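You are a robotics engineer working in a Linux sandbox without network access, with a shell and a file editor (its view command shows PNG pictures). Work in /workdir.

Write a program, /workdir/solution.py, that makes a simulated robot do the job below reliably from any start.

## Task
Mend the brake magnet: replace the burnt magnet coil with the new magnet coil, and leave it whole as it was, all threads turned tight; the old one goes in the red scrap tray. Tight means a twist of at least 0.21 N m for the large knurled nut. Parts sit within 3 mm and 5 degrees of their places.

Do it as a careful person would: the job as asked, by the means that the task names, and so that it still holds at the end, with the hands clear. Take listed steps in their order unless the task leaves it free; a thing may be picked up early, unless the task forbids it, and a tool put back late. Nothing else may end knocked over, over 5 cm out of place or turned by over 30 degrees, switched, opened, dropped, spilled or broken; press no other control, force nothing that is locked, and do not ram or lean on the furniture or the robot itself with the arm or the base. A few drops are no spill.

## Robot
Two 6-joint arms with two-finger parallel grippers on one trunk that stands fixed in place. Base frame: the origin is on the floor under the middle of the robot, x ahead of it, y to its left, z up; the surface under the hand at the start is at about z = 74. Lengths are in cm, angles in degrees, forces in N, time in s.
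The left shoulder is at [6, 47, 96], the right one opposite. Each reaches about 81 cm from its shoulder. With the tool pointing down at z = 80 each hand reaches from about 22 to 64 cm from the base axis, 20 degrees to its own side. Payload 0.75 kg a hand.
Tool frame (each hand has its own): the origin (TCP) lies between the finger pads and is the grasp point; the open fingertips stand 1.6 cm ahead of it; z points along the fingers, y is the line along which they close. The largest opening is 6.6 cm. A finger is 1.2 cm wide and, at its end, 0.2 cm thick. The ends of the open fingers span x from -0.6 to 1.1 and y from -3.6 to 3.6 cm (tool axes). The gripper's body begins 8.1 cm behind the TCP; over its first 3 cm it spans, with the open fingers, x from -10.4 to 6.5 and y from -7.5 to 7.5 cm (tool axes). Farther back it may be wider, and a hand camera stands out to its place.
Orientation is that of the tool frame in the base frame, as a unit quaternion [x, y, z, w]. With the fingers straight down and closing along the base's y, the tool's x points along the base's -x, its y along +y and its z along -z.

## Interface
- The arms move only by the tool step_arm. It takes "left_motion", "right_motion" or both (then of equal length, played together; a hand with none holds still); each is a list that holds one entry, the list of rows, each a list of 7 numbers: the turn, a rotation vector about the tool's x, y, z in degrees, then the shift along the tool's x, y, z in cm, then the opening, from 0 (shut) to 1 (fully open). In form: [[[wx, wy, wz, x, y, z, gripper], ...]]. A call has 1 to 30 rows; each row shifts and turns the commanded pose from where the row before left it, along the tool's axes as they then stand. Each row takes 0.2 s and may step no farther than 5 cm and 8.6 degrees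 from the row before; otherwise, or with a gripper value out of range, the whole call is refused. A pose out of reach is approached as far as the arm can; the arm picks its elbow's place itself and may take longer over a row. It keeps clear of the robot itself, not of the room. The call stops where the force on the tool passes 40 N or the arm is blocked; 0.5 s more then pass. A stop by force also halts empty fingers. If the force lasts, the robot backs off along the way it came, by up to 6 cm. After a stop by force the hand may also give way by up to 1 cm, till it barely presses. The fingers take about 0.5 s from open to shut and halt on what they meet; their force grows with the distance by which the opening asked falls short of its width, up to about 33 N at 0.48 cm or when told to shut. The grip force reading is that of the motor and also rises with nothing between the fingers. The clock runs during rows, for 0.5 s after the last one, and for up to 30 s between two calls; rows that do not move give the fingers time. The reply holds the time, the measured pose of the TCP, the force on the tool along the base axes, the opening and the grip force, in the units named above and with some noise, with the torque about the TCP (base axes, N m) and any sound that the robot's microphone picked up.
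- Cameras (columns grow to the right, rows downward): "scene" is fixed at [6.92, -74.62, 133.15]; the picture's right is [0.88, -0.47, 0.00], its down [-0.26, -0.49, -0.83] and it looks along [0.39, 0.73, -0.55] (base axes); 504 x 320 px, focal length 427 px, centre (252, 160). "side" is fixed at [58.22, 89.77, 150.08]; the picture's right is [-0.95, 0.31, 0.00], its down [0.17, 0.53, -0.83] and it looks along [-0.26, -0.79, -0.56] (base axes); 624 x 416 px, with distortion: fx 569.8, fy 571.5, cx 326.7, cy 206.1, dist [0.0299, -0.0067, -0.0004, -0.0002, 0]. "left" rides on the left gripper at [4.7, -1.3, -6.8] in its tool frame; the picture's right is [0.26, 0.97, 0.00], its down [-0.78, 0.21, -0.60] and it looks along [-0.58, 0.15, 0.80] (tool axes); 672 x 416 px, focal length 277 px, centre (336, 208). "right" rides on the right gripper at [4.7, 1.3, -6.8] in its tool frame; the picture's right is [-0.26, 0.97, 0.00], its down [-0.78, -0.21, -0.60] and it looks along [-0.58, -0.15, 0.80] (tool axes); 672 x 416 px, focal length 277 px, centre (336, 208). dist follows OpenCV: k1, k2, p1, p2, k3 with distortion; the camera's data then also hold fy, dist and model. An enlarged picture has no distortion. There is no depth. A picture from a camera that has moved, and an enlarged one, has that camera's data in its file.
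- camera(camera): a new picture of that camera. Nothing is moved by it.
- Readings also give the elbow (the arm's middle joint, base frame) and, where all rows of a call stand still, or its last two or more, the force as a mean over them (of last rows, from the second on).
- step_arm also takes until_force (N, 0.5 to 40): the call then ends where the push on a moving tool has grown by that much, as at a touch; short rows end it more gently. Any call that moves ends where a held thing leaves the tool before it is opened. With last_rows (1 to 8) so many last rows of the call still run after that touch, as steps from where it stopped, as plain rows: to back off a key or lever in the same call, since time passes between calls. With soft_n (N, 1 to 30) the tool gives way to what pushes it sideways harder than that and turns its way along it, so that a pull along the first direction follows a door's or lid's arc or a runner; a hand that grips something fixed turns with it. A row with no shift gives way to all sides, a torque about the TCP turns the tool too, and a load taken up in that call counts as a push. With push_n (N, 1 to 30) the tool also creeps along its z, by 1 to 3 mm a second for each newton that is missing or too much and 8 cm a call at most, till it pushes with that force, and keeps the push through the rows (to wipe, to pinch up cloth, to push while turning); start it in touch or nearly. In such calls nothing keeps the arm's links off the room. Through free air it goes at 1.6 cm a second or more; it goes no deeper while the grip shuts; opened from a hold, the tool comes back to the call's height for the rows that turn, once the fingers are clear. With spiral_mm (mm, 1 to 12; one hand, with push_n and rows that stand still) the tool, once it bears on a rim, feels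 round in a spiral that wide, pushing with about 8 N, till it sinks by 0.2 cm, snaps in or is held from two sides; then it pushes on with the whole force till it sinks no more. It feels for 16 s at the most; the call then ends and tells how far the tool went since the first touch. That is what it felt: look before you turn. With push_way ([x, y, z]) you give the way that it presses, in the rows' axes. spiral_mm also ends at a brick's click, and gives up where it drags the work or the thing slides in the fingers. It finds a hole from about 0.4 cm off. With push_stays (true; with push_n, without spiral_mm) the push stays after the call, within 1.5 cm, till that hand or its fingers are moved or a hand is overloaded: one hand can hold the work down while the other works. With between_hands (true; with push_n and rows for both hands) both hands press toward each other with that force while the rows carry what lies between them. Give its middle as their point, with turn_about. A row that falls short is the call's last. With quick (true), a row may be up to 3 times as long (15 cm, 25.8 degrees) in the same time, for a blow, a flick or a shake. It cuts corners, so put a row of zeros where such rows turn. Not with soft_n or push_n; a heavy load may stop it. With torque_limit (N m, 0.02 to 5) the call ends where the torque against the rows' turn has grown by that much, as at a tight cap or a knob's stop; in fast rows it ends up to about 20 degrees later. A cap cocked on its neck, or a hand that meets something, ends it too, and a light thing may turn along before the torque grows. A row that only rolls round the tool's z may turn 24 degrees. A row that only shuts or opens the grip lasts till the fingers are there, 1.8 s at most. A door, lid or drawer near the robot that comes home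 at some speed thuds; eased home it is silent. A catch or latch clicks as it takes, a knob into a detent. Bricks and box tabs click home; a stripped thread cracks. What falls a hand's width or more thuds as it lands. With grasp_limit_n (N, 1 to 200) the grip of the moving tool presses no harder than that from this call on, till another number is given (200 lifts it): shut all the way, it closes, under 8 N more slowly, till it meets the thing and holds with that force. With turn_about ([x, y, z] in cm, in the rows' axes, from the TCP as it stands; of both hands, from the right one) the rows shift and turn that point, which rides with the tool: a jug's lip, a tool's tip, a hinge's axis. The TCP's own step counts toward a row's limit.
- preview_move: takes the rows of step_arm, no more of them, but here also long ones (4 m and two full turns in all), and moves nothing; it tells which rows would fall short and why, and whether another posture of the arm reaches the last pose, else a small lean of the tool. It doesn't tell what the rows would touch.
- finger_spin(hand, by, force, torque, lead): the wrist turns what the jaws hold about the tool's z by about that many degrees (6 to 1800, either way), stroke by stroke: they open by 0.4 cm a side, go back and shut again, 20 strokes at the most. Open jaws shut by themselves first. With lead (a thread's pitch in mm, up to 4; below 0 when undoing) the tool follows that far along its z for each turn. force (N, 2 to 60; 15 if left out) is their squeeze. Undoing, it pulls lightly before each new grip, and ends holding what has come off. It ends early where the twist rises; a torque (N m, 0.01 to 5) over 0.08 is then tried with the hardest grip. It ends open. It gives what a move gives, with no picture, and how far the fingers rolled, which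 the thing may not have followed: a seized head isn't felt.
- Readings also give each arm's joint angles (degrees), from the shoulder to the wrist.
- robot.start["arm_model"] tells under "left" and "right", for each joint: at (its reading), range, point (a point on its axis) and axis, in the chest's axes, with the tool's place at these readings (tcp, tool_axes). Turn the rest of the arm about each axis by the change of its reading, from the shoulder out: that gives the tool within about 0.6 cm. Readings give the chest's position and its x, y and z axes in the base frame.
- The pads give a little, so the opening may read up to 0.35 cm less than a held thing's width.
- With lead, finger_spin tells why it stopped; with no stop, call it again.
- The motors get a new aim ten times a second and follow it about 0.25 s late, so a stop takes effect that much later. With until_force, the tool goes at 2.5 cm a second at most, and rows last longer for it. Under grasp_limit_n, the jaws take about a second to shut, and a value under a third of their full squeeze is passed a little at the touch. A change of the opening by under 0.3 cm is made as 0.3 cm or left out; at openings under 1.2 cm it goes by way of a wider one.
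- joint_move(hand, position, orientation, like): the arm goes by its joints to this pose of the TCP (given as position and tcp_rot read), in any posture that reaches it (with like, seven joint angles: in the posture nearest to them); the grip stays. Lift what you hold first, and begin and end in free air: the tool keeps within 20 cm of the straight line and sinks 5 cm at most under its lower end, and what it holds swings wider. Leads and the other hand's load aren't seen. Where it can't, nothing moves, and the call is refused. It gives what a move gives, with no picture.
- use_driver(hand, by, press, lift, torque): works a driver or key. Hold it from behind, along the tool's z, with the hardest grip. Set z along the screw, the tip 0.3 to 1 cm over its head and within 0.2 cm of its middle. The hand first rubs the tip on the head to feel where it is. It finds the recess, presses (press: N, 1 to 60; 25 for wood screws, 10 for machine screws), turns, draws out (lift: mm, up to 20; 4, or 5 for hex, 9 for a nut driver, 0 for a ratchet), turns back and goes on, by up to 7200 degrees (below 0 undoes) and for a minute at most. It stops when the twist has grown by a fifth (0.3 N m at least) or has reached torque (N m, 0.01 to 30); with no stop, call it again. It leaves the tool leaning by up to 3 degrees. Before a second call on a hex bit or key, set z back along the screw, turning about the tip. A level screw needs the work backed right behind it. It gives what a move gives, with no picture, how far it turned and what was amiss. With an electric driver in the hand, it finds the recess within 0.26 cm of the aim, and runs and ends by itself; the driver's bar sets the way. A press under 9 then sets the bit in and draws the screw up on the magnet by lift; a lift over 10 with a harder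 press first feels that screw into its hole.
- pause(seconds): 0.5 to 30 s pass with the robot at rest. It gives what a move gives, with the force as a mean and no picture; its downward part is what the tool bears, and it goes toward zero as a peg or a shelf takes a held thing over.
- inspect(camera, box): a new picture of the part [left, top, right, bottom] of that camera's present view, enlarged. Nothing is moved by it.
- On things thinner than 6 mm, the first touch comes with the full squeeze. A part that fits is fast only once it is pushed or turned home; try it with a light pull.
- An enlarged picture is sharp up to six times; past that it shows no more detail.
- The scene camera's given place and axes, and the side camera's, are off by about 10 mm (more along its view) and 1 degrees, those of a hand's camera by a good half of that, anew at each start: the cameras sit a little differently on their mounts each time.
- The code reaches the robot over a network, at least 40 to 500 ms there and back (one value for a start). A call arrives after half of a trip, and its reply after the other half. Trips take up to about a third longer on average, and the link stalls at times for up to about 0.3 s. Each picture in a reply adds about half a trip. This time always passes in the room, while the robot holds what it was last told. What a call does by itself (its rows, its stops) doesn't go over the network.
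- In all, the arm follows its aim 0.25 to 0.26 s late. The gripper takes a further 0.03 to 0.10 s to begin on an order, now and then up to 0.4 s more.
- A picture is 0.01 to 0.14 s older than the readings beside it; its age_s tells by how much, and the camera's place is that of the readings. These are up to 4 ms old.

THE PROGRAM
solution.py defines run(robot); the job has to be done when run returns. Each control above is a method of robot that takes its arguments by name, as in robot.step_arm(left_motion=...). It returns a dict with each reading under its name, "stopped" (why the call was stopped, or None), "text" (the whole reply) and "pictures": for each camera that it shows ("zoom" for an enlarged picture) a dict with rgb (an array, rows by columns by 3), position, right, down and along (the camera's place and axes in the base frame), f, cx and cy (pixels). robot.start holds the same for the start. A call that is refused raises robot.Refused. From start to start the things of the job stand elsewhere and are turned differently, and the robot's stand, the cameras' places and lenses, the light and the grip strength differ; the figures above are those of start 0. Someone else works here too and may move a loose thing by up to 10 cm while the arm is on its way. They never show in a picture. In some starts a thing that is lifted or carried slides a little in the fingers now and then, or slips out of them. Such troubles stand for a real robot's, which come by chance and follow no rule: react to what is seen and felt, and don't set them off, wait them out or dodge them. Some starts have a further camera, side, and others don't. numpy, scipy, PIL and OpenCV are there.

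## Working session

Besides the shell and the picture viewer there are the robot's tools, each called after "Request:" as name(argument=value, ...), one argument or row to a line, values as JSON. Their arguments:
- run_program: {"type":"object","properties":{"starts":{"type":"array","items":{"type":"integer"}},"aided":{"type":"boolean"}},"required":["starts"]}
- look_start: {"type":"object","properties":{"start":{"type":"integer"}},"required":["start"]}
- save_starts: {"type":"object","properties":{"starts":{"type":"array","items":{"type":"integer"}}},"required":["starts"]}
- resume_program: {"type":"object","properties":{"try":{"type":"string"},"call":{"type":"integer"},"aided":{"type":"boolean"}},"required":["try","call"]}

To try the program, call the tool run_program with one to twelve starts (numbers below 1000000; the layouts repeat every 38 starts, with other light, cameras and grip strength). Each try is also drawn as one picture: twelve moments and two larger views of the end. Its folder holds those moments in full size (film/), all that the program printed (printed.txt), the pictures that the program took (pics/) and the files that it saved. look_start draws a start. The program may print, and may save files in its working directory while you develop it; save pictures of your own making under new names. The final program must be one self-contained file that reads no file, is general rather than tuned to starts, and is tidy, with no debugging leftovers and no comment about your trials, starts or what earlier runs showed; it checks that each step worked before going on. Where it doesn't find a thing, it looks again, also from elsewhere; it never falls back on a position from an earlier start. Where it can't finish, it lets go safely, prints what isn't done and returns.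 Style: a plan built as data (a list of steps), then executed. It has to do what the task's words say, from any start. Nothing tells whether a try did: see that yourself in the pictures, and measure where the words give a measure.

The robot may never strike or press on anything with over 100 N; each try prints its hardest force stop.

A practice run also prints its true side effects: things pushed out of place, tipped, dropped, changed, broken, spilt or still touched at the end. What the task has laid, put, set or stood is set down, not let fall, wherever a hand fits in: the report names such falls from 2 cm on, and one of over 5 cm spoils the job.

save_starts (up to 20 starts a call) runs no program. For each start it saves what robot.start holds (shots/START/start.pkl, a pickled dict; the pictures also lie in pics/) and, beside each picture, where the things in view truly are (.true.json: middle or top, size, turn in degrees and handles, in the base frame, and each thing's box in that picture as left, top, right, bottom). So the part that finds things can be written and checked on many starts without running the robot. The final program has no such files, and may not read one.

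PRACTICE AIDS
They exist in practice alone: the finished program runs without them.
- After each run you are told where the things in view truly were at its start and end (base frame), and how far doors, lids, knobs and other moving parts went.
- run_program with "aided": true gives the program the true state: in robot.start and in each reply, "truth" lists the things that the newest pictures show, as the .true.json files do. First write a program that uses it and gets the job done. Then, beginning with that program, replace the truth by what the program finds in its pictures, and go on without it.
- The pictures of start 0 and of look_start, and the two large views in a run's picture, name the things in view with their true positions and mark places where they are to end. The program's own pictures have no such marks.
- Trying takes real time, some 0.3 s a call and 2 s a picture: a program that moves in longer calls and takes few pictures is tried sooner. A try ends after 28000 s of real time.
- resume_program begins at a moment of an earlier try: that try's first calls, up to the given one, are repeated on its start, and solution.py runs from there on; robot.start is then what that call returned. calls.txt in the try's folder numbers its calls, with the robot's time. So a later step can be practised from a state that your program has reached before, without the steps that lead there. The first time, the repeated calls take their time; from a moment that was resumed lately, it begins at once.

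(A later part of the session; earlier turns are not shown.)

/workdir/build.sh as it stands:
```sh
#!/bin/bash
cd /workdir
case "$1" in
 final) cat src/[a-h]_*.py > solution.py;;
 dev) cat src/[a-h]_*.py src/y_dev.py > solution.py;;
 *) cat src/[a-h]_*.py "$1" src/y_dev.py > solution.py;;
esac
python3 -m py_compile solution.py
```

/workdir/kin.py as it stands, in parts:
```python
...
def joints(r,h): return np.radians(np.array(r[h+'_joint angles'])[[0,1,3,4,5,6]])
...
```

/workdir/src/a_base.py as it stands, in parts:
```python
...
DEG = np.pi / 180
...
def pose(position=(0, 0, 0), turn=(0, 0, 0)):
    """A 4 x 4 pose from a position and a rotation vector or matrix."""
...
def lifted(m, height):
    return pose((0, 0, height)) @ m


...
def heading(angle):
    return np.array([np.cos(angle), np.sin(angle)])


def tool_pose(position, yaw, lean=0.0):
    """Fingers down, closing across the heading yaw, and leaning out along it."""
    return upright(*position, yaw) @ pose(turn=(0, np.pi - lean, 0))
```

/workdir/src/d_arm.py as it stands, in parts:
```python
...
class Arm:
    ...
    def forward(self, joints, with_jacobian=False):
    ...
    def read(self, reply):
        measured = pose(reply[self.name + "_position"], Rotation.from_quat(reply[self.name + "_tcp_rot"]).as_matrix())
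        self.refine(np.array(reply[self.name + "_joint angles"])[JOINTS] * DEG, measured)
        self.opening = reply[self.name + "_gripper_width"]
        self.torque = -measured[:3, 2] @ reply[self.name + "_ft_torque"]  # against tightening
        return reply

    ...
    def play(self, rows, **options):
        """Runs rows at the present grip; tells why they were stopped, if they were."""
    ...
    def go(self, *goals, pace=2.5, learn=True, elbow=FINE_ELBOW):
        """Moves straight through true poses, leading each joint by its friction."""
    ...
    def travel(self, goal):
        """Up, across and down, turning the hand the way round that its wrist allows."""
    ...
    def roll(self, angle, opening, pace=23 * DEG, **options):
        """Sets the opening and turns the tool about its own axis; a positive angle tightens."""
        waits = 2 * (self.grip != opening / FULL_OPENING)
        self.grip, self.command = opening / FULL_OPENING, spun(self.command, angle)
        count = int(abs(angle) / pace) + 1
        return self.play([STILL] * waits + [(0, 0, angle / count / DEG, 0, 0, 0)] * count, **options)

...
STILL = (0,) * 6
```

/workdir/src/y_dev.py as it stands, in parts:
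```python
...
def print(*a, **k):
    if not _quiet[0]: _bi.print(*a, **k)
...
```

```bash
cd /workdir && cat src/f_job.py
```

```text
# ---------------------------------------------------------------- the job

BENCH = "bench"
LOOKOUTS = [(27, 34, 106, 0), (32, 9, 108, 3), (38, 22, 107, 8), (21, 10, 104, 0), (42, 2, 108, 0), (36, 40, 106, 5)]
LEANS = np.array([0, 7, 14, 22, 30]) * DEG  # a part drawn along the stud by a hand that leans much would bind
DETOUR = 12  # the effort that a stop on the bench is worth
STROKE = 310 * DEG
TIGHT = 0.36  # N m; well over what is asked, as the reading holds some friction


class Job:
    def __init__(self, robot):
        self.arms = sorted((Arm(robot, name) for name in ("left", "right")), key=lambda arm: arm.side * arm.tool[1, 3])
        self.active = None
        self.at = {}  # poses of the things that stand on their own
        self.seated = [BURNT_COIL, PLATE, NUT]  # on the frame, from the bottom up
        self.tight = True
        self.bench = None

    # ------------------------------------------------------------ where things are

    def base_of(self, part):
        return FRAME if part in self.seated else part

    def stack(self, base):
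        return [(base, 0.0)] + [(part, part.seat) for part in self.seated if base is FRAME]

    def pose_of(self, part):
        return lifted(self.at[FRAME], part.seat) if part in self.seated else self.at[part]

    def discs(self, *without):
        return np.reshape([(*moved(at, (x, 0, 0))[:2], radius, height) for part, at in self.at.items()
                           if part not in without for x, radius, height in part.discs], (-1, 4))

    def outline(self, part, at):
        """Points round a part, to enlarge a picture on."""
        return moved(at, [(x + a * min(radius, 6.5), b * min(radius, 6.5), z) for x, radius, height in part.discs
                          for a, b in ((1, 0), (0, 1), (-1, 0), (0, -1)) for z in (0, height)])

    def lookout(self, arm, index):
        x, y, z, lean = LOOKOUTS[index]
        return tool_pose((x, y * arm.side, z), 0, lean * DEG)

    def use(self, arm):
        """Clears the other arm out of the way."""
        if self.active not in (None, arm):
            self.withdraw()
        self.active = arm

    def confirm(self, view, base, spread):
        """Tells whether the view shows a thing where it is expected, and refines its pose."""
        fit = view.fit_standing(self.stack(base), self.at[base], spread)
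        if fit.merit > LIKELY:
            self.at[base] = view.adopt(fit)
        return fit.merit > LIKELY

    def spot(self, views, base):
        """Tells whether one of the views shows a thing anywhere, and takes its pose."""
        stack = self.stack(base)
        leads = [(score, view, place) for view in views for score, place in view.candidates(*stack[-1])]
        for _, view, place in sorted(leads, key=lambda lead: -lead[0])[:3]:
            fit = view.search(stack, place)
            if fit.merit > SURE:
                self.at[base] = view.adopt(fit)
                return True
        return False

    def survey(self):
        """Looks over the bench with both hands, calibrating them on the things of the job."""
        views = []
        for index in (0, 1):
            for arm in self.arms:
                self.use(arm)
                arm.travel(self.lookout(arm, index))
                views.append(arm.look())
        for base in (FRAME, TRAY, NEW_COIL):
            if not self.spot(views, base):
                self.find(base)
            if base is FRAME:
                self.inspect_frame()
            for view in views[::-1]:
                self.confirm(view, base, (0.7, 3 * DEG))
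        self.bench = Bench(views, self.discs())

    def inspect_frame(self):
        """Makes sure from close by how the frame is turned."""
        arm = min(self.arms, key=lambda arm: norm(arm.shoulder - self.at[FRAME][:3, 3]))
        yaw = arm.bearing(tool_pose(self.at[FRAME][:3, 3], 0))
        self.use(arm)
        arm.travel(tool_pose((*(self.at[FRAME][:2, 3] - 4 * heading(yaw)), BENCH_Z + 21), yaw))
        if not self.spot([arm.look()], FRAME):
            self.find(FRAME)

    def find(self, base):
        """Looks for a thing from one place after another."""
        for index in range(len(LOOKOUTS)):
            for arm in sorted(self.arms, key=lambda arm: arm is not self.active):
                self.use(arm)
                arm.travel(self.lookout(arm, index))
                if self.spot([arm.look()], base):
                    return
        raise Trouble(f"the {base.name} is nowhere to be seen")

    def approach(self, arm, base, tool):
        """Goes over a thing and looks at it; tells whether it is still there, else finds it anew."""
        self.use(arm)
        arm.travel(lifted(tool, max(4, BENCH_Z + 15 - tool[2, 3])) @ pose((1.5, 0, 0)))
        view = arm.look()
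        self.check_hold(view)
        if self.confirm(view, base, (0.8, 3 * DEG)):
            return True
        if not self.spot([view], base):
            self.find(base)
        return False

    def sight(self, arm, base):
        """A close look at a thing under the hand, and at what the hand holds."""
        around = self.outline(base, self.at[base])
        view = arm.look(np.vstack([around, self.outline(arm.held, arm.tool @ arm.hold)]) if arm.held else around)
        self.check_hold(view)
        if not self.confirm(view, base, (0.2, 1 * DEG)):
            raise Trouble(f"the {base.name} is not where it was")

    def check_hold(self, view):
        """Measures how the held part sits in the fingers."""
        arm, part = view.arm, view.arm.held
        if not part:
            return
        self.check_grip(arm)
        touch = pose(part.touch[0])
        for slack in (1, 3):
            near = inv(arm.mount) @ arm.hold @ touch
            spread = np.array([0.2, 0.05, 0.2, 0.6 * DEG, 2.5 * DEG, 0.6 * DEG]) * slack
            fit = view.fit_loose(part, near @ inv(touch), spread)
            if fit.merit > LIKELY:
                arm.hold, view.hiding = arm.mount @ fit.pose, [(part.shapes, fit.pose)]
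                return
        raise Trouble(f"the {part.name} sits badly in the fingers")

    def check_grip(self, arm):
        if abs(arm.opening - arm.held.width) > 0.6:
            raise Trouble(f"the {arm.held.name} is not in the fingers")

    # ------------------------------------------------------------ planning a move

    def holds(self, part, on_frame):
        """The ways to hold a part, as its poses in the tool frame."""
        point, pad = part.touch
        return [pose(pad) @ inv(tool_pose(point, flip, lean)) for flip in ([0] if part.round else [0, np.pi])
                for lean in LEANS[:(1 if part is NUT else 3) if on_frame else None]]

    def efforts(self, arm, part, holds, at, place, turns):
        """For each hold, the least effort to have the part at a pose, and the turn that gives it."""
        rise = STUD_TOP + 0.4 - part.seat if place is FRAME else 3
        known = self.discs(part, place)

        def effort(tool):
            stretch, twist = max(arm.stretch(tool), arm.stretch(lifted(tool, rise))), abs(arm.twist(tool))
            cramped = 0 if place is FRAME or stretch > 65 else max(0, 4 - self.bench.room(tool, known))
            return (max(0, stretch - 58) + 30 * max(0, stretch - WRIST_REACH) + ((np.pi - tilt_of(tool)) / (12 * DEG)) ** 1.5
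                    + twist / (60 * DEG) + 100 * (twist > STROKE / 2) + 3 * cramped)

        table = np.array([[effort(spun(at, turn * DEG) @ inv(hold)) for turn in turns] for hold in holds])
        return table.min(1), np.array(turns)[table.argmin(1)] * DEG

    def goal_at(self, part, place):
        return lifted(self.at[place], part.seat if place is FRAME else TRAY_FLOOR)

    def plan(self, part, place):
        """The next leg of a part's way: (arm, hold, turn at its source, place, spot on the bench)."""
        source = FRAME if part in self.seated else BENCH
        holds = self.holds(part, FRAME in (source, place))
        turns = part.play if source is FRAME or not part.round else ANY_TURN
        takes = {arm: self.efforts(arm, part, holds, self.pose_of(part), source, turns) for arm in self.arms}
        taker = giver = min(self.arms, key=lambda arm: takes[arm][0].min())
        if place is not BENCH:
            puts = {arm: self.put_efforts(arm, part, holds, place, None)[0] for arm in self.arms}
            giver = min(self.arms, key=lambda arm: puts[arm].min())
            arm = min(self.arms, key=lambda arm: (takes[arm][0] + puts[arm]).min())
            both = takes[arm][0] + puts[arm]
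            if both.min() < min(takes[taker][0].min(), DETOUR if source is BENCH else np.inf) + puts[giver].min() + DETOUR:
                return arm, holds[both.argmin()], takes[arm][1][both.argmin()], place, None
        holds = self.holds(part, source is FRAME)
        spot = self.bench.free_spot(self.discs(part), {taker: taker.shoulder, giver: giver.shoulder}.values(),
                                    self.at[FRAME][:2, 3])
        efforts, turns = self.efforts(taker, part, holds, self.pose_of(part), source, turns)
        best = (efforts + self.put_efforts(taker, part, holds, BENCH, spot)[0]).argmin()
        return taker, holds[best], turns[best], BENCH, spot

    def put_efforts(self, arm, part, holds, place, spot):
        return self.efforts(arm, part, holds, spot if place is BENCH else self.goal_at(part, place), place,
                            part.play if place is FRAME else ANY_TURN)

    # ------------------------------------------------------------ taking and putting

    def take(self, arm, part, hold, turn):
        """Grips a part and lifts it clear; tells False where it first had to be found elsewhere."""
        def grasp(height=0.0):
            return lifted(spun(self.pose_of(part), turn), height) @ inv(hold)

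        base = self.base_of(part)
        if not self.approach(arm, base, grasp()):
            return False
        arm.grip = min(1.0, (part.width + 1.7) / FULL_OPENING)
        arm.go(grasp(3))
        self.sight(arm, base)
        arm.settle(grasp(3), 0.25)
        if base is FRAME and part is NUT:
            self.unscrew(arm)
        else:
            if norm(arm.settle(grasp(), 0.1)) > 0.45:
                raise Trouble(f"the fingers do not get round the {part.name}")
            arm.set_opening(0)
        arm.held, arm.hold = part, hold
        self.check_grip(arm)
        rise = STUD_TOP + 1.2 - part.seat if base is FRAME else 2
        start = arm.tool
        if base is FRAME:
            self.seated.remove(part)
        self.at.pop(part, None)
        arm.go(*(lifted(start, height) for height in np.linspace(0.3, rise, 4)), pace=1, learn=False)
        arm.settle(lifted(start, rise), 0.5, tries=2)
        self.check_grip(arm)
        return True

    def put(self, arm, part, place, spot):
        """Brings the held part to its place, lets go and checks that it is there."""
        def goal(height=0.0):
            at = spot if place is BENCH else self.goal_at(part, place)
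            return lifted(spun(at, turn), height) @ inv(arm.hold)

        for _ in range(3):
            turn = self.put_efforts(arm, part, [arm.hold], place, spot)[1][0]
            if place is BENCH or self.approach(arm, place, goal(STUD_TOP - part.seat if place is FRAME else 0)):
                break
        else:
            raise Trouble(f"the {place.name} does not stay in its place")
        if place is FRAME:
            self.mount(arm, part, turn)
        else:
            arm.travel(goal(3.5))
            self.check_hold(arm.look(self.outline(part, arm.tool @ arm.hold)))
            arm.settle(goal(0.7), 0.3, arm.hold[:3, 3])
            if not self.lower(arm, goal(), 0.3, wriggle=()):
                raise Trouble(f"something lies under the {part.name}")
            self.at[part] = upright(*(arm.tool @ arm.hold)[:2, 3], (goal() @ arm.hold)[2, 3], yaw_of(arm.tool @ arm.hold))
        self.release(arm)
        if place is FRAME:
            self.check_seat(arm, part)
        else:
            self.sight(arm, part)

    def lower(self, arm, goal, within, wriggle=(0.12, 0.22, 0.32)):
        """Lowers the held part till it is as deep as the goal, feeling round where it catches."""
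        def short():
            return (arm.tool @ arm.hold)[2, 3] - (goal @ arm.hold)[2, 3] > within

        arm.go(lifted(goal, -0.2), pace=0.6, learn=False)
        if short():
            arm.go(lifted(goal, -0.45), learn=False)
        for radius in wriggle:
            if short():
                at = lifted(goal, -0.35) @ arm.hold
                arm.go(*(pose((*radius * heading(angle), 0)) @ spun(at, 10 * DEG * radius * np.sin(1.5 * angle))
                         @ inv(arm.hold) for angle in np.arange(16) * np.pi / 4), lifted(goal, -0.3), learn=False)
        self.check_grip(arm)
        return not short()

    def release(self, arm):
        if arm.held:
            arm.set_opening(arm.held.width + 1.7)
        arm.held = None
        arm.go(lifted(arm.tool, 2.5), lifted(arm.tool, 5.5), pace=1.5)

    def mount(self, arm, part, turn):
        """Lines the held part up over the stud and brings it home."""
        def goal(height):
            return lifted(spun(self.at[FRAME], turn), height) @ inv(arm.hold)

        arm.go(goal(STUD_TOP + 1.2))
        if part is NUT:
            twist = arm.twist(arm.tool)
            arm.roll(-STROKE / 2 - twist, 0)
            turn += STROKE / 2 + twist
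        for _ in range(4):
            arm.settle(goal(STUD_TOP + 0.8), 0.2, arm.hold[:3, 3])
            self.sight(arm, FRAME)
            arm.settle(goal(STUD_TOP + 0.25), 0.05, arm.hold[:3, 3])
            if part is NUT:
                if self.screw_on(arm, goal(STUD_TOP)):
                    break
            elif all(self.lower(arm, goal(depth), 0.18) for depth in np.linspace(STUD_TOP - 0.35, part.seat, 3 if part is PLATE else 5)):
                break
            arm.go(lifted(arm.tool, 0.5), goal(STUD_TOP + 0.8), pace=1, learn=False)
        else:
            raise Trouble(f"the {part.name} does not go onto the stud")
        self.seated.append(part)

    def check_seat(self, arm, part):
        view = arm.look(self.outline(FRAME, self.at[FRAME]))
        if not self.confirm(view, FRAME, (0.2, 1 * DEG)):
            raise Trouble(f"the {part.name} is not on the frame")
        fit = view.fit_loose(part, inv(view.camera()) @ self.pose_of(part), [0.08, 0.08, 0.4, 3 * DEG, 3 * DEG, 2 * DEG])
        if fit.merit < LIKELY or norm(fit.x[:3]) > 0.3 or norm(fit.x[3:]) > 5 * DEG:
            raise Trouble(f"the {part.name} does not sit right")

    # ------------------------------------------------------------ the thread

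    def regrip(self, arm, height, twist):
        """Opens, rolls to a twist and centres on the nut, whose underside is at that height."""
        arm.roll(twist - arm.twist(arm.tool), NUT.width + 1.3)
        position = moved(self.at[FRAME], np.add(NUT.touch[0], (0, 0, height)))
        if norm(arm.settle(tool_pose(position, yaw_of(arm.tool) + np.pi), 0.13, tries=4)) > 0.5:
            raise Trouble("the fingers do not get round the nut")

    def comes_off(self, arm):
        """Pulls lightly on the nut."""
        start = arm.tool
        arm.go(lifted(start, 0.7), learn=False)
        return arm.tool[2, 3] - start[2, 3] > 0.38

    def unscrew(self, arm):
        height = NUT.seat
        for _ in range(16):
            self.regrip(arm, height, STROKE / 2)
            arm.roll(-STROKE, 0)
            self.tight = False
            if abs(arm.opening - NUT.width) > 0.6:
                raise Trouble("the nut is not in the fingers")
            height = min(height + PITCH * STROKE / (2 * np.pi), STUD_TOP)
            if height > NUT.seat + 0.5 and self.comes_off(arm):
                return
        raise Trouble("the nut does not come off")

    def screw_on(self, arm, goal):
        """Starts the nut on its thread and turns it tight; tells False where the thread didn't take."""
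        arm.go(lifted(goal, -0.35), pace=0.6, learn=False)
        arm.roll(STROKE, 0)
        if self.comes_off(arm):
            arm.roll(-STROKE, 0)
            return False
        height = STUD_TOP - 0.1
        for _ in range(16):
            height = max(height - PITCH * STROKE / (2 * np.pi), NUT.seat)
            self.regrip(arm, height - 0.05, -STROKE / 2)
            if arm.roll(STROKE - 60 * DEG * (height < NUT.seat + 0.1), 0, torque_limit=0.16):
                break
        for _ in range(12):
            if arm.twist(arm.tool) > STROKE / 2:
                self.regrip(arm, NUT.seat, 0)
            arm.roll(5 * DEG, 0)
            arm.play([STILL] * 4)
            print('twist', arm.torque)
            if arm.torque > TIGHT:
                self.tight = True
                return True
        raise Trouble("the nut does not get tight")

    # ------------------------------------------------------------ steps

    def move(self, part, place):
        for _ in range(6):
            arm, hold, turn, stop, spot = self.plan(part, place)
            if self.take(arm, part, hold, turn):
                self.put(arm, part, stop, spot)
                if stop is place:
                    return
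        raise Trouble(f"the {part.name} did not get to its place")

    def withdraw(self):
        rest = self.lookout(self.active, 0)
        if norm(self.active.tool[:3, 3] - rest[:3, 3]) > 4:
            self.active.travel(rest)


PLAN = [
    ("look over the bench", Job.survey),
    ("take off the nut", Job.move, NUT, BENCH),
    ("take off the yoke plate", Job.move, PLATE, BENCH),
    ("put the burnt coil in the scrap tray", Job.move, BURNT_COIL, TRAY),
    ("fit the new coil", Job.move, NEW_COIL, FRAME),
    ("refit the yoke plate", Job.move, PLATE, FRAME),
    ("screw the nut on tight", Job.move, NUT, FRAME),
    ("take the hands clear", Job.withdraw),
]


def run(robot):
    job = Job(robot)
    for index, (title, action, *arguments) in enumerate(PLAN):
        try:
            action(job, *arguments)
        except Trouble as trouble:
            print(f"Stopped, because {trouble}. Not done: " + "; ".join(step[0] for step in PLAN[index:]))
            return
        print("Done:", title)
```

```bash
cd /workdir && cat src/y_dev.py lib.py rp.py jl.py m2.py
```

```text
# ---------------------------------------------------------------- dev wrapper
import pickle as _pickle, traceback as _tb, builtins as _bi
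np.set_printoptions(precision=2, suppress=True, linewidth=200, sign=' ')
RESUME = globals().get('RESUME')
_quiet = [False]
def print(*a, **k):
    if not _quiet[0]: _bi.print(*a, **k)
class _Logger:
    def __init__(s, robot):
        s._r = robot; s.Refused = robot.Refused; s.old = []
        s.start = robot.start
        if RESUME:
            s.old = _pickle.load(open(f'/workdir/runs/{RESUME[0]}/log.pkl', 'rb'))[:RESUME[1] + 1]; s.start = s.old[0][2]; _quiet[0] = True
        s.log = [('start', {}, s.start)]; s.truth = {t['name']: t for t in s.start.get('truth', [])}
    def __getattr__(s, name):
        def call(**k):
            if len(s.log) < len(s.old):
                n, _, r = s.old[len(s.log)]
                assert n == name, f'replay diverged at {len(s.log)}: {n} vs {name}'
                s.log.append(s.old[len(s.log)]); s.truth.update({t['name']: t for t in r.get('truth', [])})
                _quiet[0] = len(s.log) < len(s.old)
                if 'refused' in r: raise s.Refused(r['refused'])
                return r
            try: r = getattr(s._r, name)(**k)
            except s.Refused as e:
                s.log.append((name, k, {'refused': str(e)})); print('   REFUSED', name, e); raise
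            s.log.append((name, k, r)); s.truth.update({t['name']: t for t in r.get('truth', [])})
            extra = [l for l in r.get('text', '').split('\n') if not l.startswith(('time:', 'left_', 'right_', 'chest', 'left joints', 'right joints', 'taken')) and 'it has an f' not in l]
            if extra or r.get('stopped'): print(f'   [{len(s.log)-1} {name} t={r.get("time")}]', r.get('stopped'), [e for e in extra if e != r.get('stopped')])
            return r
        return call
_L = [None]
_NAMES = {'magnet frame': 'brake magnet frame', 'scrap tray': 'red scrap tray', 'knurled nut': 'large knurled nut', 'yoke plate': 'yoke plate', 'new coil': 'new magnet coil', 'burnt coil': 'burnt magnet coil'}
def _now():
    lg = _L[0]; return f'{len(lg.log)-1}@{next((e[2]["time"] for e in lg.log[::-1] if "time" in e[2]), 0):.0f}'
def _hook(cls, name, text):
    f = getattr(cls, name, None)
    if f is None: return
    def g(*a, **k):
        try: r = f(*a, **k)
        except Trouble as e:
            if not getattr(e, 'said', 0): e.said = 1; print(_now(), '!!', name, e)
            raise
        t = text(r, *a)
        if t: print(_now(), name, t)
        return r
    setattr(cls, name, g)
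def _rel(j, a):
    if not a.held: return ''
    m = inv(j.at[FRAME]) @ a.tool @ a.hold
    return f'rel {m[:3,3]} tilt {tilt_of(m)/DEG:.1f} yaw {yaw_of(m)/DEG:.1f}'
def _true(p):
    t = _L[0].truth.get(_NAMES[p.name]); return f'T{t["centre"]} {t["yaw"]} {t["tilt"]}' if t else ''
if 'Job' in globals():
    _fit = [None]
    _solve = Fit.solve
    def _s(f): _fit[0] = f; return _solve(f)
    Fit.solve = _s
    _m = lambda: f'm{_fit[0].match:.2f}/{getattr(_fit[0], "merit", -1):.2f}/{_fit[0].points}'
    _hook(Job, 'confirm', lambda r, j, v, b, *a: f'{b.name} {v.arm.name[0]} {int(r)} {_m()} {j.at[b][:2,3]} {yaw_of(j.at[b])/DEG:.1f} {_true(b)}' if j.bench or not r else '')
    _hook(Job, 'spot', lambda r, j, v, b: f'{b.name} {r} ' + (f'{j.at[b][:2,3]} {yaw_of(j.at[b])/DEG:.1f} {_true(b)}' if r else ''))
    _hook(Job, 'check_hold', lambda r, j, v: v.arm.held and f'{_m()} {v.arm.hold[:3,3]} {_fit[0].x[:3]} {_fit[0].x[3:]/DEG} {_rel(j, v.arm)} {_true(v.arm.held)}')
    _hook(Job, 'plan', lambda r, j, p, pl: f'===== {p.name} > {getattr(r[3], "name", r[3])} {r[0].name} lean {180-tilt_of(r[1])/DEG:.0f} turn {r[2]/DEG:.0f} {"" if r[4] is None else r[4][:2,3]}')
    _hook(Job, 'lower', lambda r, j, a, g, *x: f'{r} to {(g@a.hold)[2,3]-74:.2f} {_rel(j, a)}')
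    _hook(Job, 'check_seat', lambda r, j, a, p: f'{_m()} {_fit[0].x[:3]} {_fit[0].x[3:]/DEG} {_true(p)}')
    _hook(Job, 'comes_off', lambda r, j, a: f'{r} z {a.tool[2,3]:.2f}')
    _hook(Arm, 'settle', lambda r, a, g, w, *x: f'{w} miss {r}' if w <= .05 or norm(r[:2]) > w or abs(r[2]) > w + .08 else '')
_run = run
def run(robot):
    lg = _L[0] = _Logger(robot)
    try: _run(lg)
    except Exception: _bi.print(_tb.format_exc())
    finally: _pickle.dump(lg.log, open('log.pkl', 'wb'))
import pickle,time,types,glob,sys,json
exec(''.join(open(f).read() for f in sorted(glob.glob('/workdir/src/[a-h]_*.py'))))
np.set_printoptions(precision=2,suppress=True,linewidth=220,sign=' ',floatmode='fixed')
def load(run):
    if not run.startswith('runs'): run=sorted(glob.glob(f'/workdir/runs/*{run}'))[-1]
    return pickle.load(open(run+'/log.pkl','rb'))
"""offline replay: ns=replay(run[,src]) runs the run's solution (or src) against its log; ns['LOOKS'] = (index, arm copy, picture); ns['FITS'] = (index, fit)"""
import pickle,glob,copy,sys,numpy as np,cv2
from mont import mont
class End(BaseException): pass
def folder(run): return run if run.startswith('runs') else sorted(glob.glob(f'/workdir/runs/*{run}'))[-1]
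def replay(run,src=None,quiet=True,upto=10**9):
    d=folder(run);log=pickle.load(open(d+'/log.pkl','rb'))[:upto+1]
    code=src or open(d+'/solution.py').read()
    code=code.split('# ---------------------------------------------------------------- dev wrapper')[0]
    ns={'__name__':'sol'}
    if quiet: ns['print']=lambda *a,**k:None
    exec(compile(code,'sol','exec'),ns)
    class R:
        class Refused(Exception): pass
        def __init__(s): s.start=log[0][2];s.i=0;s.truth={t['name']:t for t in s.start.get('truth',[])}
        def __getattr__(s,name):
            def call(**k):
                s.i+=1
                if s.i>=len(log): raise End()
                n,_,r=log[s.i]
                if n!=name: print('diverged at',s.i,n,name);raise End()
                s.truth.update({t['name']:t for t in r.get('truth',[])})
                if 'refused' in r: raise s.Refused(r['refused'])
                return r
            return call
    r=R();ns['LOOKS']=[];ns['FITS']=[];ns['LOG']=log;ns['ROBOT']=r
    look=ns['Arm'].look
    def look2(a,*x,**k):
        p=look(a,*x,**k);ns['LOOKS'].append((r.i,copy.copy(a),p));return p
    ns['Arm'].look=look2
    solve=ns['Fit'].solve
    def solve2(f,*x,**k):
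        o=solve(f,*x,**k);f.picture.edge_maps={};ns['FITS'].append((r.i,f));return o
    ns['Fit'].solve=solve2
    try: ns['run'](r)
    except End: pass
    return ns
def draw(ns,p,place,bodies,others=(),scale=1,text='',im=None,col=(0,255,0)):
    if im is None: im=cv2.resize(p.rgb,None,fx=scale,fy=scale,interpolation=cv2.INTER_CUBIC)
    _,px,_=ns['visible_edges'](p,place,bodies,others)
    for u in px: cv2.circle(im,tuple(np.round(((u+.5)*scale-.5)*8).astype(int).tolist()),6,col,-1,cv2.LINE_AA,3)
    cv2.putText(im,text,(4,20),0,.7,(255,255,0),2);return im
def drawfit(ns,i,f,scale=1): return draw(ns,f.picture,f.place(f.x),f.bodies,f.others,scale,f'{i} m{f.match:.2f} n{f.points}')
if __name__=='__main__':
    a=sys.argv;lo,hi=(int(a[2]),int(a[3])) if len(a)>3 else (1,10**9)
    ns=replay(a[1],upto=hi+1)
    best={}
    for i,f in ns['FITS']:
        if lo<=i<=hi: best.setdefault(i,[]).append(f)
    ims=[]
    for i,fs in best.items():
        im=None;groups={}
        for f in fs:
            k=(id(f.picture),tuple(id(b[0]) for b in f.bodies))
            if k not in groups or f.match>groups[k].match: groups[k]=f
        pics={}
        for f,col in zip(groups.values(),[(0,255,0),(255,0,255),(0,255,255),(255,128,0)]*5): pics[id(f.picture)]=draw(ns,f.picture,f.place(f.x),f.bodies,f.others,1,'',pics.get(id(f.picture)),col)
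        for k,im in pics.items():
            cv2.putText(im,f'{i} '+' '.join(f'{f.match:.2f}/{f.points}' for f in groups.values() if id(f.picture)==k),(4,20),0,.7,(255,255,0),2);ims.append(im)
    print(list(best));n=len(ims);cols=2 if n<=4 else 3 if n<=12 else 4
    mont(ims[:24],cols,'v/a.png',1 if n<=4 else .8 if n<=9 else .6)
# jl.py run hand lo hi : joints/commands per call
from rp import *
run,h,lo,hi=sys.argv[1],sys.argv[2],int(sys.argv[3]),int(sys.argv[4])
np.set_printoptions(precision=2,suppress=True,linewidth=220,sign=' ',floatmode='fixed')
src=open(folder(run)+'/solution.py').read().split('# ---------------------------------------------------------------- dev wrapper')[0]
src+=f'''
_play=Arm.play
def _ik(a,c):
    o=a.offsets;a.offsets=o*0;q=a.inverse(c,a.joints,12*DEG);a.offsets=o;return q
def _p(a,rows,**k):
    c=a.command;r=_play(a,rows,**k);i=a.robot.i
    if a.name=='{h}' and {lo}<=i<={hi}:
        rep=LOG[i][2];_P(i,len(rows),'q',a.joints/DEG,'c-q',(_ik(a,c)-a.joints)/DEG,'tool',a.tool[:3,3],'F',np.round(rep[a.name+'_force']).astype(int),a.opening,round(a.torque,2))
        if i=={lo}:_P('offsets',a.offsets/DEG,'lead',a.lead/DEG)
    return r
Arm.play=_p
import builtins;_P=builtins.print
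'''
replay(run,src,upto=hi+1)
import sys,glob,cv2
from mont import mont
# usage: m2.py out cols scale files...
out,cols,scale=sys.argv[1],int(sys.argv[2]),float(sys.argv[3])
ims=[]
for f in sys.argv[4:]:
    im=cv2.imread(f)[:,:,::-1].copy(); cv2.putText(im,f.split('/')[-1][:-4],(4,14),0,.5,(0,255,0),1); ims.append(im)
mont(ims,cols,out,scale)
```

```bash
cd /workdir && python3 jl.py 014_start35 right 16 37; cat runs/014_start35/printed.txt | tail -30
```

```text
16 2 q [46.64 64.10 19.36 -2.29 96.70 -8.19] c-q [ 0.22  0.61 -1.84 -0.10  0.86 -0.01] tool [47.23 -4.04 87.33] F [-6 -7  0] 4.81 0.0
offsets [-0.47  0.68 -1.60  2.29  0.46  2.22] lead [[-0.06 -1.40 -0.47 -0.09 -0.65 -0.10]
 [ 0.10  0.10  0.60  0.30  0.24  0.18]]
17 9 q [ 46.70  67.31  14.20  -2.21  99.19 152.26] c-q [ 0.16 -2.86  3.85 -0.15 -1.97  0.48] tool [47.19 -3.98 86.67] F [ 4  4 -2] 4.29 -0.01
18 2 q [ 46.69  65.97  21.82  -2.18  92.92 152.47] c-q [ 0.26 -3.50  4.01 -0.18 -2.23  0.01] tool [47.35 -3.83 84.11] F [12 12 -2] 4.29 -0.01
19 2 q [ 46.71  65.43  22.60  -2.13  92.33 152.27] c-q [ 0.30 -3.31  3.58 -0.29 -2.00 -0.06] tool [47.36 -3.75 84.26] F [13 14 -2] 4.29 -0.01
20 2 q [ 46.77  65.92  19.58  -2.19  93.87 152.09] c-q [ 0.28 -4.14  6.94 -0.33 -3.88  0.28] tool [47.54 -3.50 85.33] F [ 4  5  0] 4.29 -0.02
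21 2 q [ 46.79  64.13  24.41  -2.39  90.99 152.22] c-q [ 0.08 -2.71  2.46 -0.18 -1.35  0.29] tool [47.46 -3.65 84.67] F [12 14 -1] 4.29 0.02
22 16 q [  46.70   64.03   24.44   -2.29   90.87 -157.06] c-q [ 0.19 -2.59  2.40 -0.32 -1.21 -0.42] tool [47.54 -3.66 84.76] F [ 2  2  0] 3.0 -0.07
23 16 q [ 46.71  63.82  24.95  -2.39  90.71 151.90] c-q [ 0.17 -2.40  1.93 -0.19 -1.07  0.42] tool [47.51 -3.72 84.71] F [ 4  4 -3] 4.29 -0.02
24 2 q [ 46.90  65.52  21.28  -2.17  93.84 152.24] c-q [ 0.14 -1.16  2.80  0.21 -1.63 -0.01] tool [47.14 -3.72 84.86] F [-6 -6  1] 4.29 0.0
25 2 q [ 46.64  64.35  23.59  -2.14  92.23 151.61] c-q [ 0.07 -3.07  3.31 -0.35 -2.06  0.28] tool [47.37 -3.85 84.87] F [13 14 -2] 4.29 -0.0
26 2 q [ 46.61  63.14  25.85  -2.10  90.70 151.48] c-q [ 0.33 -2.17  1.40 -0.48 -0.88  0.55] tool [47.40 -3.84 84.95] F [14 17 -2] 4.29 0.02
27 2 q [ 46.77  64.91  22.13  -2.41  93.03 152.28] c-q [ 0.28 -0.90  2.29 -0.29 -1.17  0.08] tool [47.39 -3.77 85.05] F [-7 -8  0] 4.29 0.03
28 16 q [  46.87   65.92   20.03   -2.56   94.43 -157.27] c-q [ 0.20 -1.88  4.35 -0.17 -2.55 -0.36] tool [47.33 -3.76 85.09] F [-3 -3  5] 3.0 -0.05
29 16 q [ 46.94  66.31  19.84  -2.55  94.42 152.23] c-q [ 0.12 -2.30  4.59 -0.14 -2.56  0.12] tool [47.27 -3.72 84.78] F [-3 -3  0] 4.37 -0.0
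30 2 q [ 46.97  66.02  20.10  -2.27  94.00 152.28] c-q [-0.17 -4.64  6.47  0.23 -3.54 -0.03] tool [47.25 -3.53 84.96] F [-2 -1 -3] 4.37 -0.02
31 2 q [ 46.76  63.86  24.70  -2.16  91.52 152.17] c-q [-0.10 -2.83  2.21 -0.15 -1.41 -0.06] tool [47.28 -3.79 84.80] F [ 9 10 -3] 4.37 -0.02
32 16 q [  46.77   64.16   23.81   -2.11   92.18 -157.62] c-q [-0.11 -3.12  3.06 -0.24 -2.05 -0.27] tool [47.24 -3.76 84.95] F [-10 -10  -5] 3.11 -0.05
33 16 q [ 46.71  63.38  24.87  -2.28  91.21 152.12] c-q [-0.05 -2.36  2.05 -0.04 -1.10  0.35] tool [47.44 -3.74 85.21] F [-2 -1 -4] 4.29 -0.04
34 2 q [ 46.87  65.10  21.08  -2.21  93.69 152.45] c-q [ 0.18 -1.34  3.01 -0.11 -1.58 -0.10] tool [47.31 -3.61 85.40] F [-1 -2  1] 4.29 0.03
35 2 q [ 46.81  63.37  24.99  -2.31  91.60 152.48] c-q [-0.15 -2.22  1.47 -0.29 -0.91 -0.33] tool [47.25 -3.80 85.16] F [14 15 -2] 4.29 -0.02
36 2 q [ 46.81  64.65  21.59  -2.01  93.33 152.41] c-q [-0.18 -1.24  2.85 -0.02 -1.57 -0.47] tool [47.34 -3.57 85.60] F [-10 -10   0] 4.29 -0.04
37 2 q [ 46.76  64.41  22.31  -2.33  93.07 151.86] c-q [-0.16 -2.91  3.80 -0.24 -2.03 -0.09] tool [47.40 -3.74 85.48] F [ 4  6 -3] 4.29 -0.02
9@15 spot magnet frame True [47.3  -3.43] -36.1 T[47.1, -4.1, 78.7] -128.0 0
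11@24 spot magnet frame True [47.05 -3.62] -35.6 T[47.1, -4.1, 78.7] -128.0 0
11@24 confirm magnet frame l 0 m1.00/0.00/21 [47.34 -2.42] -36.6 T[47.1, -4.1, 78.7] -128.0 0
11@24 spot scrap tray True [ 50.28  17.25] -177.9 T[49.5, 17.0, 75.5] -90.0 0
11@24 spot new coil True [ 54.66 -31.46] -0.0 T[53.6, -32.0, 76.5] -70.0 0
11@24 confirm new coil l 0 m0.08/0.08/54 [ 54.63 -31.89] -0.0 T[53.6, -32.0, 76.5] -70.0 0
11@24 confirm new coil l 0 m0.00/0.00/0 [ 54.62 -31.46] -0.0 T[53.6, -32.0, 76.5] -70.0 0
Done: look over the bench
11@24 plan ===== knurled nut > bench right lean 0 turn 90 [ 47. -20.]
13@39 confirm magnet frame r 1 m0.75/0.75/653 [47.28 -3.82] -37.8 T[47.1, -4.1, 78.7] -128.0 0
15@41 confirm magnet frame r 1 m0.60/0.60/558 [47.22 -3.89] -37.7 T[47.1, -4.1, 78.7] -128.0 0
21@50 settle 0.13 miss [ 0.26  0.25  0.16]
27@61 settle 0.13 miss [ 0.18  0.12  0.41]
37@84 settle 0.13 miss [ 0.19  0.16  0.58]
Stopped, because the fingers do not get round the nut. Not done: take off the nut; take off the yoke plate; put the burnt coil in the scrap tray; fit the new coil; refit the yoke plate; screw the nut on tight; take the hands clear
```

```bash
cd /workdir && cat runs/014_start3/printed.txt; ls runs/014_start3; cat runs/014_start3/calls.txt | tail -20 | cut -c1-200
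```

```text
9@16 spot magnet frame True [36.81 -9.35] 6.2 T[37.0, -9.5, 78.7] -83.0 0
11@24 spot magnet frame True [37.02 -9.47] 5.9 T[37.0, -9.5, 78.7] -83.0 0
11@24 spot scrap tray True [ 40.06  16.98] 179.6 T[39.5, 17.0, 75.5] -90.0 0
11@24 confirm scrap tray r 0 m0.79/0.00/36 [ 40.24  17.08] 179.9 T[39.5, 17.0, 75.5] -90.0 0
11@24 spot new coil True [ 42.57 -26.26] -0.0 T[43.4, -26.6, 76.5] -94.0 0
11@24 confirm new coil l 0 m0.00/0.00/0 [ 43.51 -26.68] -0.0 T[43.4, -26.6, 76.5] -94.0 0
Done: look over the bench
11@24 plan ===== knurled nut > bench right lean 0 turn 45 [ 33. -34.]
13@38 confirm magnet frame r 1 m0.71/0.71/785 [36.87 -9.47] 5.6 T[37.0, -9.5, 78.7] -83.0 0
15@40 confirm magnet frame r 1 m0.70/0.70/623 [36.82 -9.49] 5.5 T[37.0, -9.5, 78.7] -83.0 0
20@48 settle 0.13 miss [-0.05 -0.16 -0.1 ]
31@80 comes_off False z 85.07
35@90 comes_off False z 85.05
39@101 comes_off False z 85.33
43@111 comes_off False z 85.48
47@122 comes_off True z 86.03
50@130 check_hold m0.57/0.57/77 [ 0.05 -0.    2.16] [-0.05 -0.   -0.06] [ 0.1  -0.57  0.  ] rel [ -6.23 -23.9    3.66] tilt 1.0 yaw 23.9 T[32.9, -33.9, 78.6] 49.0 1
52@133 lower True to 0.00 rel [ -6.37 -24.04  -0.02] tilt 0.3 yaw 24.0
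55@136 confirm knurled nut r 1 m0.65/0.65/105 [ 32.66 -34.03] 29.5 T[32.7, -34.1, 75.0] 50.0 0
Done: take off the nut
55@136 plan ===== yoke plate > bench right lean 0 turn 0 [ 42. -40.]
57@141 confirm magnet frame r 1 m0.80/0.80/601 [36.72 -9.36] 6.7 T[36.8, -9.5, 78.7] -81.0 0
59@143 confirm magnet frame r 1 m0.77/0.77/481 [36.76 -9.4 ] 6.8 T[36.8, -9.5, 78.7] -81.0 0
66@154 check_hold m0.71/0.71/174 [ 1.29  0.    1.88] [ 0.11  0.    0.  ] [ 0.03  0.19 -0.33] rel [  1.13 -30.81   3.44] tilt 1.0 yaw -7.0 T[43.0, -39.9, 77.8] -88.0 1
69@158 lower True to 0.00 rel [  1.29 -31.     0.08] tilt 0.4 yaw -7.0
72@161 confirm yoke plate r 1 m0.77/0.77/190 [ 41.53 -40.02] -0.1 T[43.0, -40.1, 74.5] -88.0 0
Done: take off the yoke plate
72@161 plan ===== burnt coil > bench right lean 7 turn 25 [ 37.   4.]
74@166 confirm magnet frame r 1 m0.66/0.66/597 [36.86 -9.43] 6.5 T[36.8, -9.5, 78.7] -81.0 0
76@168 confirm magnet frame r 1 m0.58/0.58/501 [36.87 -9.44] 6.8 T[36.8, -9.5, 78.7] -81.0 0
83@178 settle 0.5 miss [-0.17 -0.   -0.65]
85@182 check_hold m0.50/0.50/202 [ 0.1  -0.    4.24] [ 0.42 -0.    0.08] [ 0.07 -6.71  0.  ] rel [  1.78  13.58   3.27] tilt 6.3 yaw 83.9 T[37.0, 4.0, 79.8] -21.0 5
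87@185 lower True to 0.00 rel [  1.83  13.47   0.12] tilt 0.3 yaw 83.3
90@188 confirm burnt coil r 1 m0.61/0.61/197 [ 36.98   4.07] 90.0 T[37.0, 4.1, 76.5] -22.0 0
90@188 plan ===== burnt coil > scrap tray left lean 0 turn 180 
93@198 confirm burnt coil l 1 m0.79/0.79/223 [ 37.63   4.12] 90.0 T[37.0, 4.1, 76.5] -22.0 0
95@200 confirm burnt coil l 0 m0.04/0.00/221 [ 37.63   4.12] 90.0 T[27.6, 5.6, 76.5] -17.0 1
Stopped, because the burnt coil is not where it was. Not done: put the burnt coil in the scrap tray; fit the new coil; refit the yoke plate; screw the nut on tight; take the hands clear
calls.txt
film
film.png
log.pkl
pics
printed.txt
solution.py
76 168.4 s inspect
77 170.2 s step_arm
78 171.2 s step_arm
79 172.2 s step_arm
80 173.4 s step_arm
81 176.2 s step_arm
82 177.2 s step_arm
83 178.3 s step_arm
84 181.7 s step_arm
85 181.8 s inspect
86 184.2 s step_arm
87 185.3 s step_arm
88 186.5 s step_arm
89 188.5 s step_arm
90 188.6 s inspect
91 193.9 s step_arm
92 197.5 s step_arm
93 197.6 s camera
94 199.7 s step_arm
95 199.8 s inspect
```

```bash
cd /workdir && mkdir -p exp && cat > exp/e15.py <<'EOF'

def run(robot):
    a = Arm(robot, 'right')
    def show(tag):
        m = a.forward(a.joints)
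        print(tag, a.joints[[1,2,4]] / DEG, 'tcp-c', m[:3, 3] - a.command[:3, 3])
    for dist in (58.9, 52):
        p = a.shoulder[:2] + dist * heading(46 * DEG)
        g = tool_pose((*p, 91), 46 * DEG)
        g = lifted(g, 0)
        # wrist 15 above the shoulder: shorten
        p = a.shoulder[:2] + np.sqrt((dist + .5) ** 2 - 15 ** 2) * heading(46 * DEG)
        g = tool_pose((*p, 91), 46 * DEG)
        a.travel(g); a.go(g, learn=False)
        show('at')
        for i in range(8):
            a.play([STILL]); show('still')
        for i in range(3):
            a.read(robot.pause(seconds=1)); show('pause')
        for i in range(6):
            a.command = a.command @ pose((0, 0, 0.01))
            a.play([(0, 0, 0, 0, 0, 0.01), STILL]); show('tiny')
        for i in range(4):
            a.roll((-1) ** i * 100 * DEG, 6.6); show('roll')
EOF
./build.sh exp/e15.py
```

```text
(no output)
```

Request:
run_program(
  starts=[35],
)

```text
start 35: the program ran to its end; ended at 54 s after 46 calls; force stops 0; side effects: none; picture: runs/015_start35/film.png
truly, at the start (base frame, cm): brake magnet frame middle [47.1, -4.1, 78.7], turned -128.0 degrees; new magnet coil middle [53.6, -32.0, 76.5], turned -70.0 degrees; yoke plate middle [48.3, -5.1, 81.8], turned -128.0 degrees; large knurled nut middle [47.1, -4.1, 83.4], turned -128.0 degrees; burnt magnet coil middle [47.1, -4.1, 78.7], turned -128.0 degrees; scrap top [49.5, 17.0, 74.4], turned -90.0 degrees; red scrap tray middle [49.5, 17.0, 75.5], turned -90.0 degrees; leaflet middle [70.3, -20.3, 87.3], turned -94.0 degrees
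truly, at the end (base frame, cm): brake magnet frame middle [47.1, -4.1, 78.7], turned -128.0 degrees; new magnet coil middle [53.6, -32.0, 76.5], turned -70.0 degrees; yoke plate middle [48.3, -5.1, 81.8], turned -128.0 degrees; large knurled nut middle [47.1, -4.1, 83.4], turned -128.0 degrees; burnt magnet coil middle [47.1, -4.1, 78.7], turned -128.0 degrees; scrap top [49.5, 17.0, 74.4], turned -90.0 degrees; red scrap tray middle [49.5, 17.0, 75.5], turned -90.0 degrees; leaflet middle [70.3, -20.3, 87.3], turned -94.0 degrees
at [ 53.8   32.63  94.08] tcp-c [ 0.14  0.04  0.23]
still [ 53.81  32.63  94.07] tcp-c [ 0.14  0.04  0.22]
still [ 53.81  32.64  94.06] tcp-c [ 0.14  0.04  0.21]
still [ 53.88  32.53  94.13] tcp-c [ 0.13  0.05  0.2 ]
still [ 53.9   32.52  94.14] tcp-c [ 0.13  0.05  0.19]
still [ 53.9   32.53  94.13] tcp-c [ 0.13  0.05  0.18]
still [ 53.91  32.5   94.13] tcp-c [ 0.15  0.04  0.18]
still [ 53.91  32.54  94.12] tcp-c [ 0.14  0.04  0.17]
still [ 53.93  32.5   94.14] tcp-c [ 0.14  0.04  0.16]
pause [ 53.96  32.49  94.12] tcp-c [ 0.14  0.05  0.14]
pause [ 53.98  32.48  94.13] tcp-c [ 0.14  0.05  0.13]
pause [ 54.01  32.46  94.13] tcp-c [ 0.13  0.07  0.1 ]
tiny [ 54.02  32.43  94.14] tcp-c [ 0.13  0.08  0.12]
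tiny [ 54.03  32.4   94.14] tcp-c [ 0.12  0.09  0.13]
tiny [ 54.07  32.34  94.18] tcp-c [ 0.13  0.09  0.14]
tiny [ 54.04  32.41  94.13] tcp-c [ 0.13  0.09  0.14]
tiny [ 54.01  32.52  94.08] tcp-c [ 0.12  0.08  0.13]
tiny [ 54.01  32.65  94.  ] tcp-c [ 0.12  0.06  0.07]
roll [ 54.07  32.57  94.07] tcp-c [ 0.12  0.04  0.04]
roll [ 53.96  33.44  93.55] tcp-c [ 0.05 -0.01 -0.3 ]
roll [ 53.93  34.22  93.03] tcp-c [-0.01 -0.05 -0.67]
roll [ 54.04  32.7   94.03] tcp-c [ 0.1   0.04  0.01]
at [ 32.34  71.52  76.25] tcp-c [-0.13  0.02 -0.91]
still [ 32.27  71.62  76.15] tcp-c [-0.13  0.01 -0.9 ]
still [ 32.24  71.64  76.15] tcp-c [-0.14  0.01 -0.89]
still [ 32.24  71.64  76.16] tcp-c [-0.14  0.01 -0.88]
still [ 32.21  71.66  76.16] tcp-c [-0.14 -0.   -0.87]
still [ 32.21  71.65  76.17] tcp-c [-0.14 -0.   -0.86]
still [ 32.2   71.64  76.18] tcp-c [-0.15  0.01 -0.85]
still [ 32.17  71.67  76.18] tcp-c [-0.15 -0.   -0.84]
still [ 32.17  71.66  76.19] tcp-c [-0.15 -0.   -0.83]
pause [ 32.13  71.69  76.16] tcp-c [-0.15 -0.   -0.81]
pause [ 32.06  71.72  76.2 ] tcp-c [-0.17 -0.01 -0.77]
pause [ 32.02  71.73  76.2 ] tcp-c [-0.17 -0.02 -0.74]
tiny [ 31.98  71.79  76.14] tcp-c [-0.17 -0.02 -0.72]
tiny [ 31.92  71.87  76.04] tcp-c [-0.17 -0.02 -0.7 ]
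tiny [ 31.96  71.82  76.04] tcp-c [-0.15 -0.01 -0.7 ]
tiny [ 31.96  71.78  76.07] tcp-c [-0.15 -0.   -0.67]
tiny [ 31.96  71.74  76.11] tcp-c [-0.14 -0.   -0.64]
tiny [ 31.92  71.76  76.08] tcp-c [-0.15  0.01 -0.61]
roll [ 31.88  71.77  76.1 ] tcp-c [-0.17  0.01 -0.58]
roll [ 31.88  71.49  76.08] tcp-c [-0.01  0.06 -0.43]
roll [ 31.82  71.57  76.01] tcp-c [-0.04  0.07 -0.42]
roll [ 31.83  71.61  76.06] tcp-c [-0.07  0.06 -0.45]
```

```bash
cd /workdir && cat > exp/e16.py <<'EOF'

def run(robot):
    a = Arm(robot, 'right')
    def rad():
        m = a.forward(a.joints)
        return (m[:2, 3] - a.command[:2, 3]) @ heading(46 * DEG)
    p = a.shoulder[:2] + np.sqrt(59.2 ** 2 - 15 ** 2) * heading(46 * DEG)
    g = tool_pose((*p, 91), 46 * DEG)
    a.travel(g); a.go(g, learn=False); a.go(g, learn=False)
    print(a.joints / DEG)
    for size, n, tail in ((0.03, 1, 1), (0.1, 1, 1), (0.3, 1, 1), (0.3, 1, 0), (0.3, 1, 5), (0.3, 6, 1), (1.0, 1, 1), (3.0, 1, 1)):
        out = []
        for i in range(12):
            s = size * (-1) ** i
            a.command = a.command @ pose((0, s, 0))
            a.play([(0, 0, 0, 0, s / n, 0)] * n + [STILL] * tail); out.append(rad())
        print(size, n, tail, np.array(out))
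    for ang in (2, 20, 100):
        out = []
        for i in range(10):
            a.roll((-1) ** i * ang * DEG, 6.6); out.append(rad())
        print('roll', ang, np.array(out))
EOF
./build.sh exp/e16.py
```

```text
(no output)
```

Request:
run_program(
  starts=[35],
  aided=true,
)

```text
start 35: the program ran to its end; ended at 149 s after 129 calls; force stops 0; side effects: none; picture: runs/016_start35/film.png
truly, at the start (base frame, cm): brake magnet frame middle [47.1, -4.1, 78.7], turned -128.0 degrees; new magnet coil middle [53.6, -32.0, 76.5], turned -70.0 degrees; yoke plate middle [48.3, -5.1, 81.8], turned -128.0 degrees; large knurled nut middle [47.1, -4.1, 83.4], turned -128.0 degrees; burnt magnet coil middle [47.1, -4.1, 78.7], turned -128.0 degrees; scrap top [49.5, 17.0, 74.4], turned -90.0 degrees; red scrap tray middle [49.5, 17.0, 75.5], turned -90.0 degrees; leaflet middle [70.3, -20.3, 87.3], turned -94.0 degrees
truly, at the end (base frame, cm): brake magnet frame middle [47.1, -4.1, 78.7], turned -128.0 degrees; new magnet coil middle [53.6, -32.0, 76.5], turned -70.0 degrees; yoke plate middle [48.3, -5.1, 81.8], turned -128.0 degrees; large knurled nut middle [47.1, -4.1, 83.4], turned -128.0 degrees; burnt magnet coil middle [47.1, -4.1, 78.7], turned -128.0 degrees; scrap top [49.5, 17.0, 74.4], turned -90.0 degrees; red scrap tray middle [49.5, 17.0, 75.5], turned -90.0 degrees; leaflet middle [70.3, -20.3, 87.3], turned -94.0 degrees
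[45.99 53.37 33.86  0.29 93.24 -0.19]
0.03 1 1 [ 0.09  0.03  0.03  0.03  0.05  0.05  0.07  0.05  0.07  0.04  0.04 -0.01]
0.1 1 1 [ 0.01 -0.01 -0.01 -0.01 -0.    0.01  0.03  0.04  0.04  0.04  0.04  0.04]
0.3 1 1 [ 0.05  0.06  0.05  0.06  0.06  0.06  0.06  0.    0.01  0.02  0.03  0.03]
0.3 1 0 [ 0.08  0.04  0.05  0.05  0.06  0.04  0.05  0.02  0.02  0.03  0.02  0.03]
0.3 1 5 [ 0.05  0.06  0.09  0.08  0.08  0.08  0.19  0.19  0.13  0.13  0.14  0.14]
0.3 6 1 [ 0.07  0.04  0.05  0.13  0.08  0.09  0.09  0.05  0.04  0.08  0.07  0.06]
1.0 1 1 [ 0.03  0.05  0.04  0.05  0.07  0.03  0.01  0.03 -0.07 -0.01 -0.01 -0.  ]
3.0 1 1 [-0.07 -0.02  0.06  0.02  0.04  0.15  0.08  0.03 -0.05  0.04  0.05  0.06]
roll 2 [ 0.06  0.07  0.06  0.    0.01 -0.01  0.02  0.04  0.13  0.13]
roll 20 [ 0.09  0.07  0.07 -0.02 -0.   -0.    0.13  0.07  0.04  0.04]
roll 100 [ 0.06  0.09  0.05  0.12  0.14  0.1   0.05  0.09  0.07  0.05]
```

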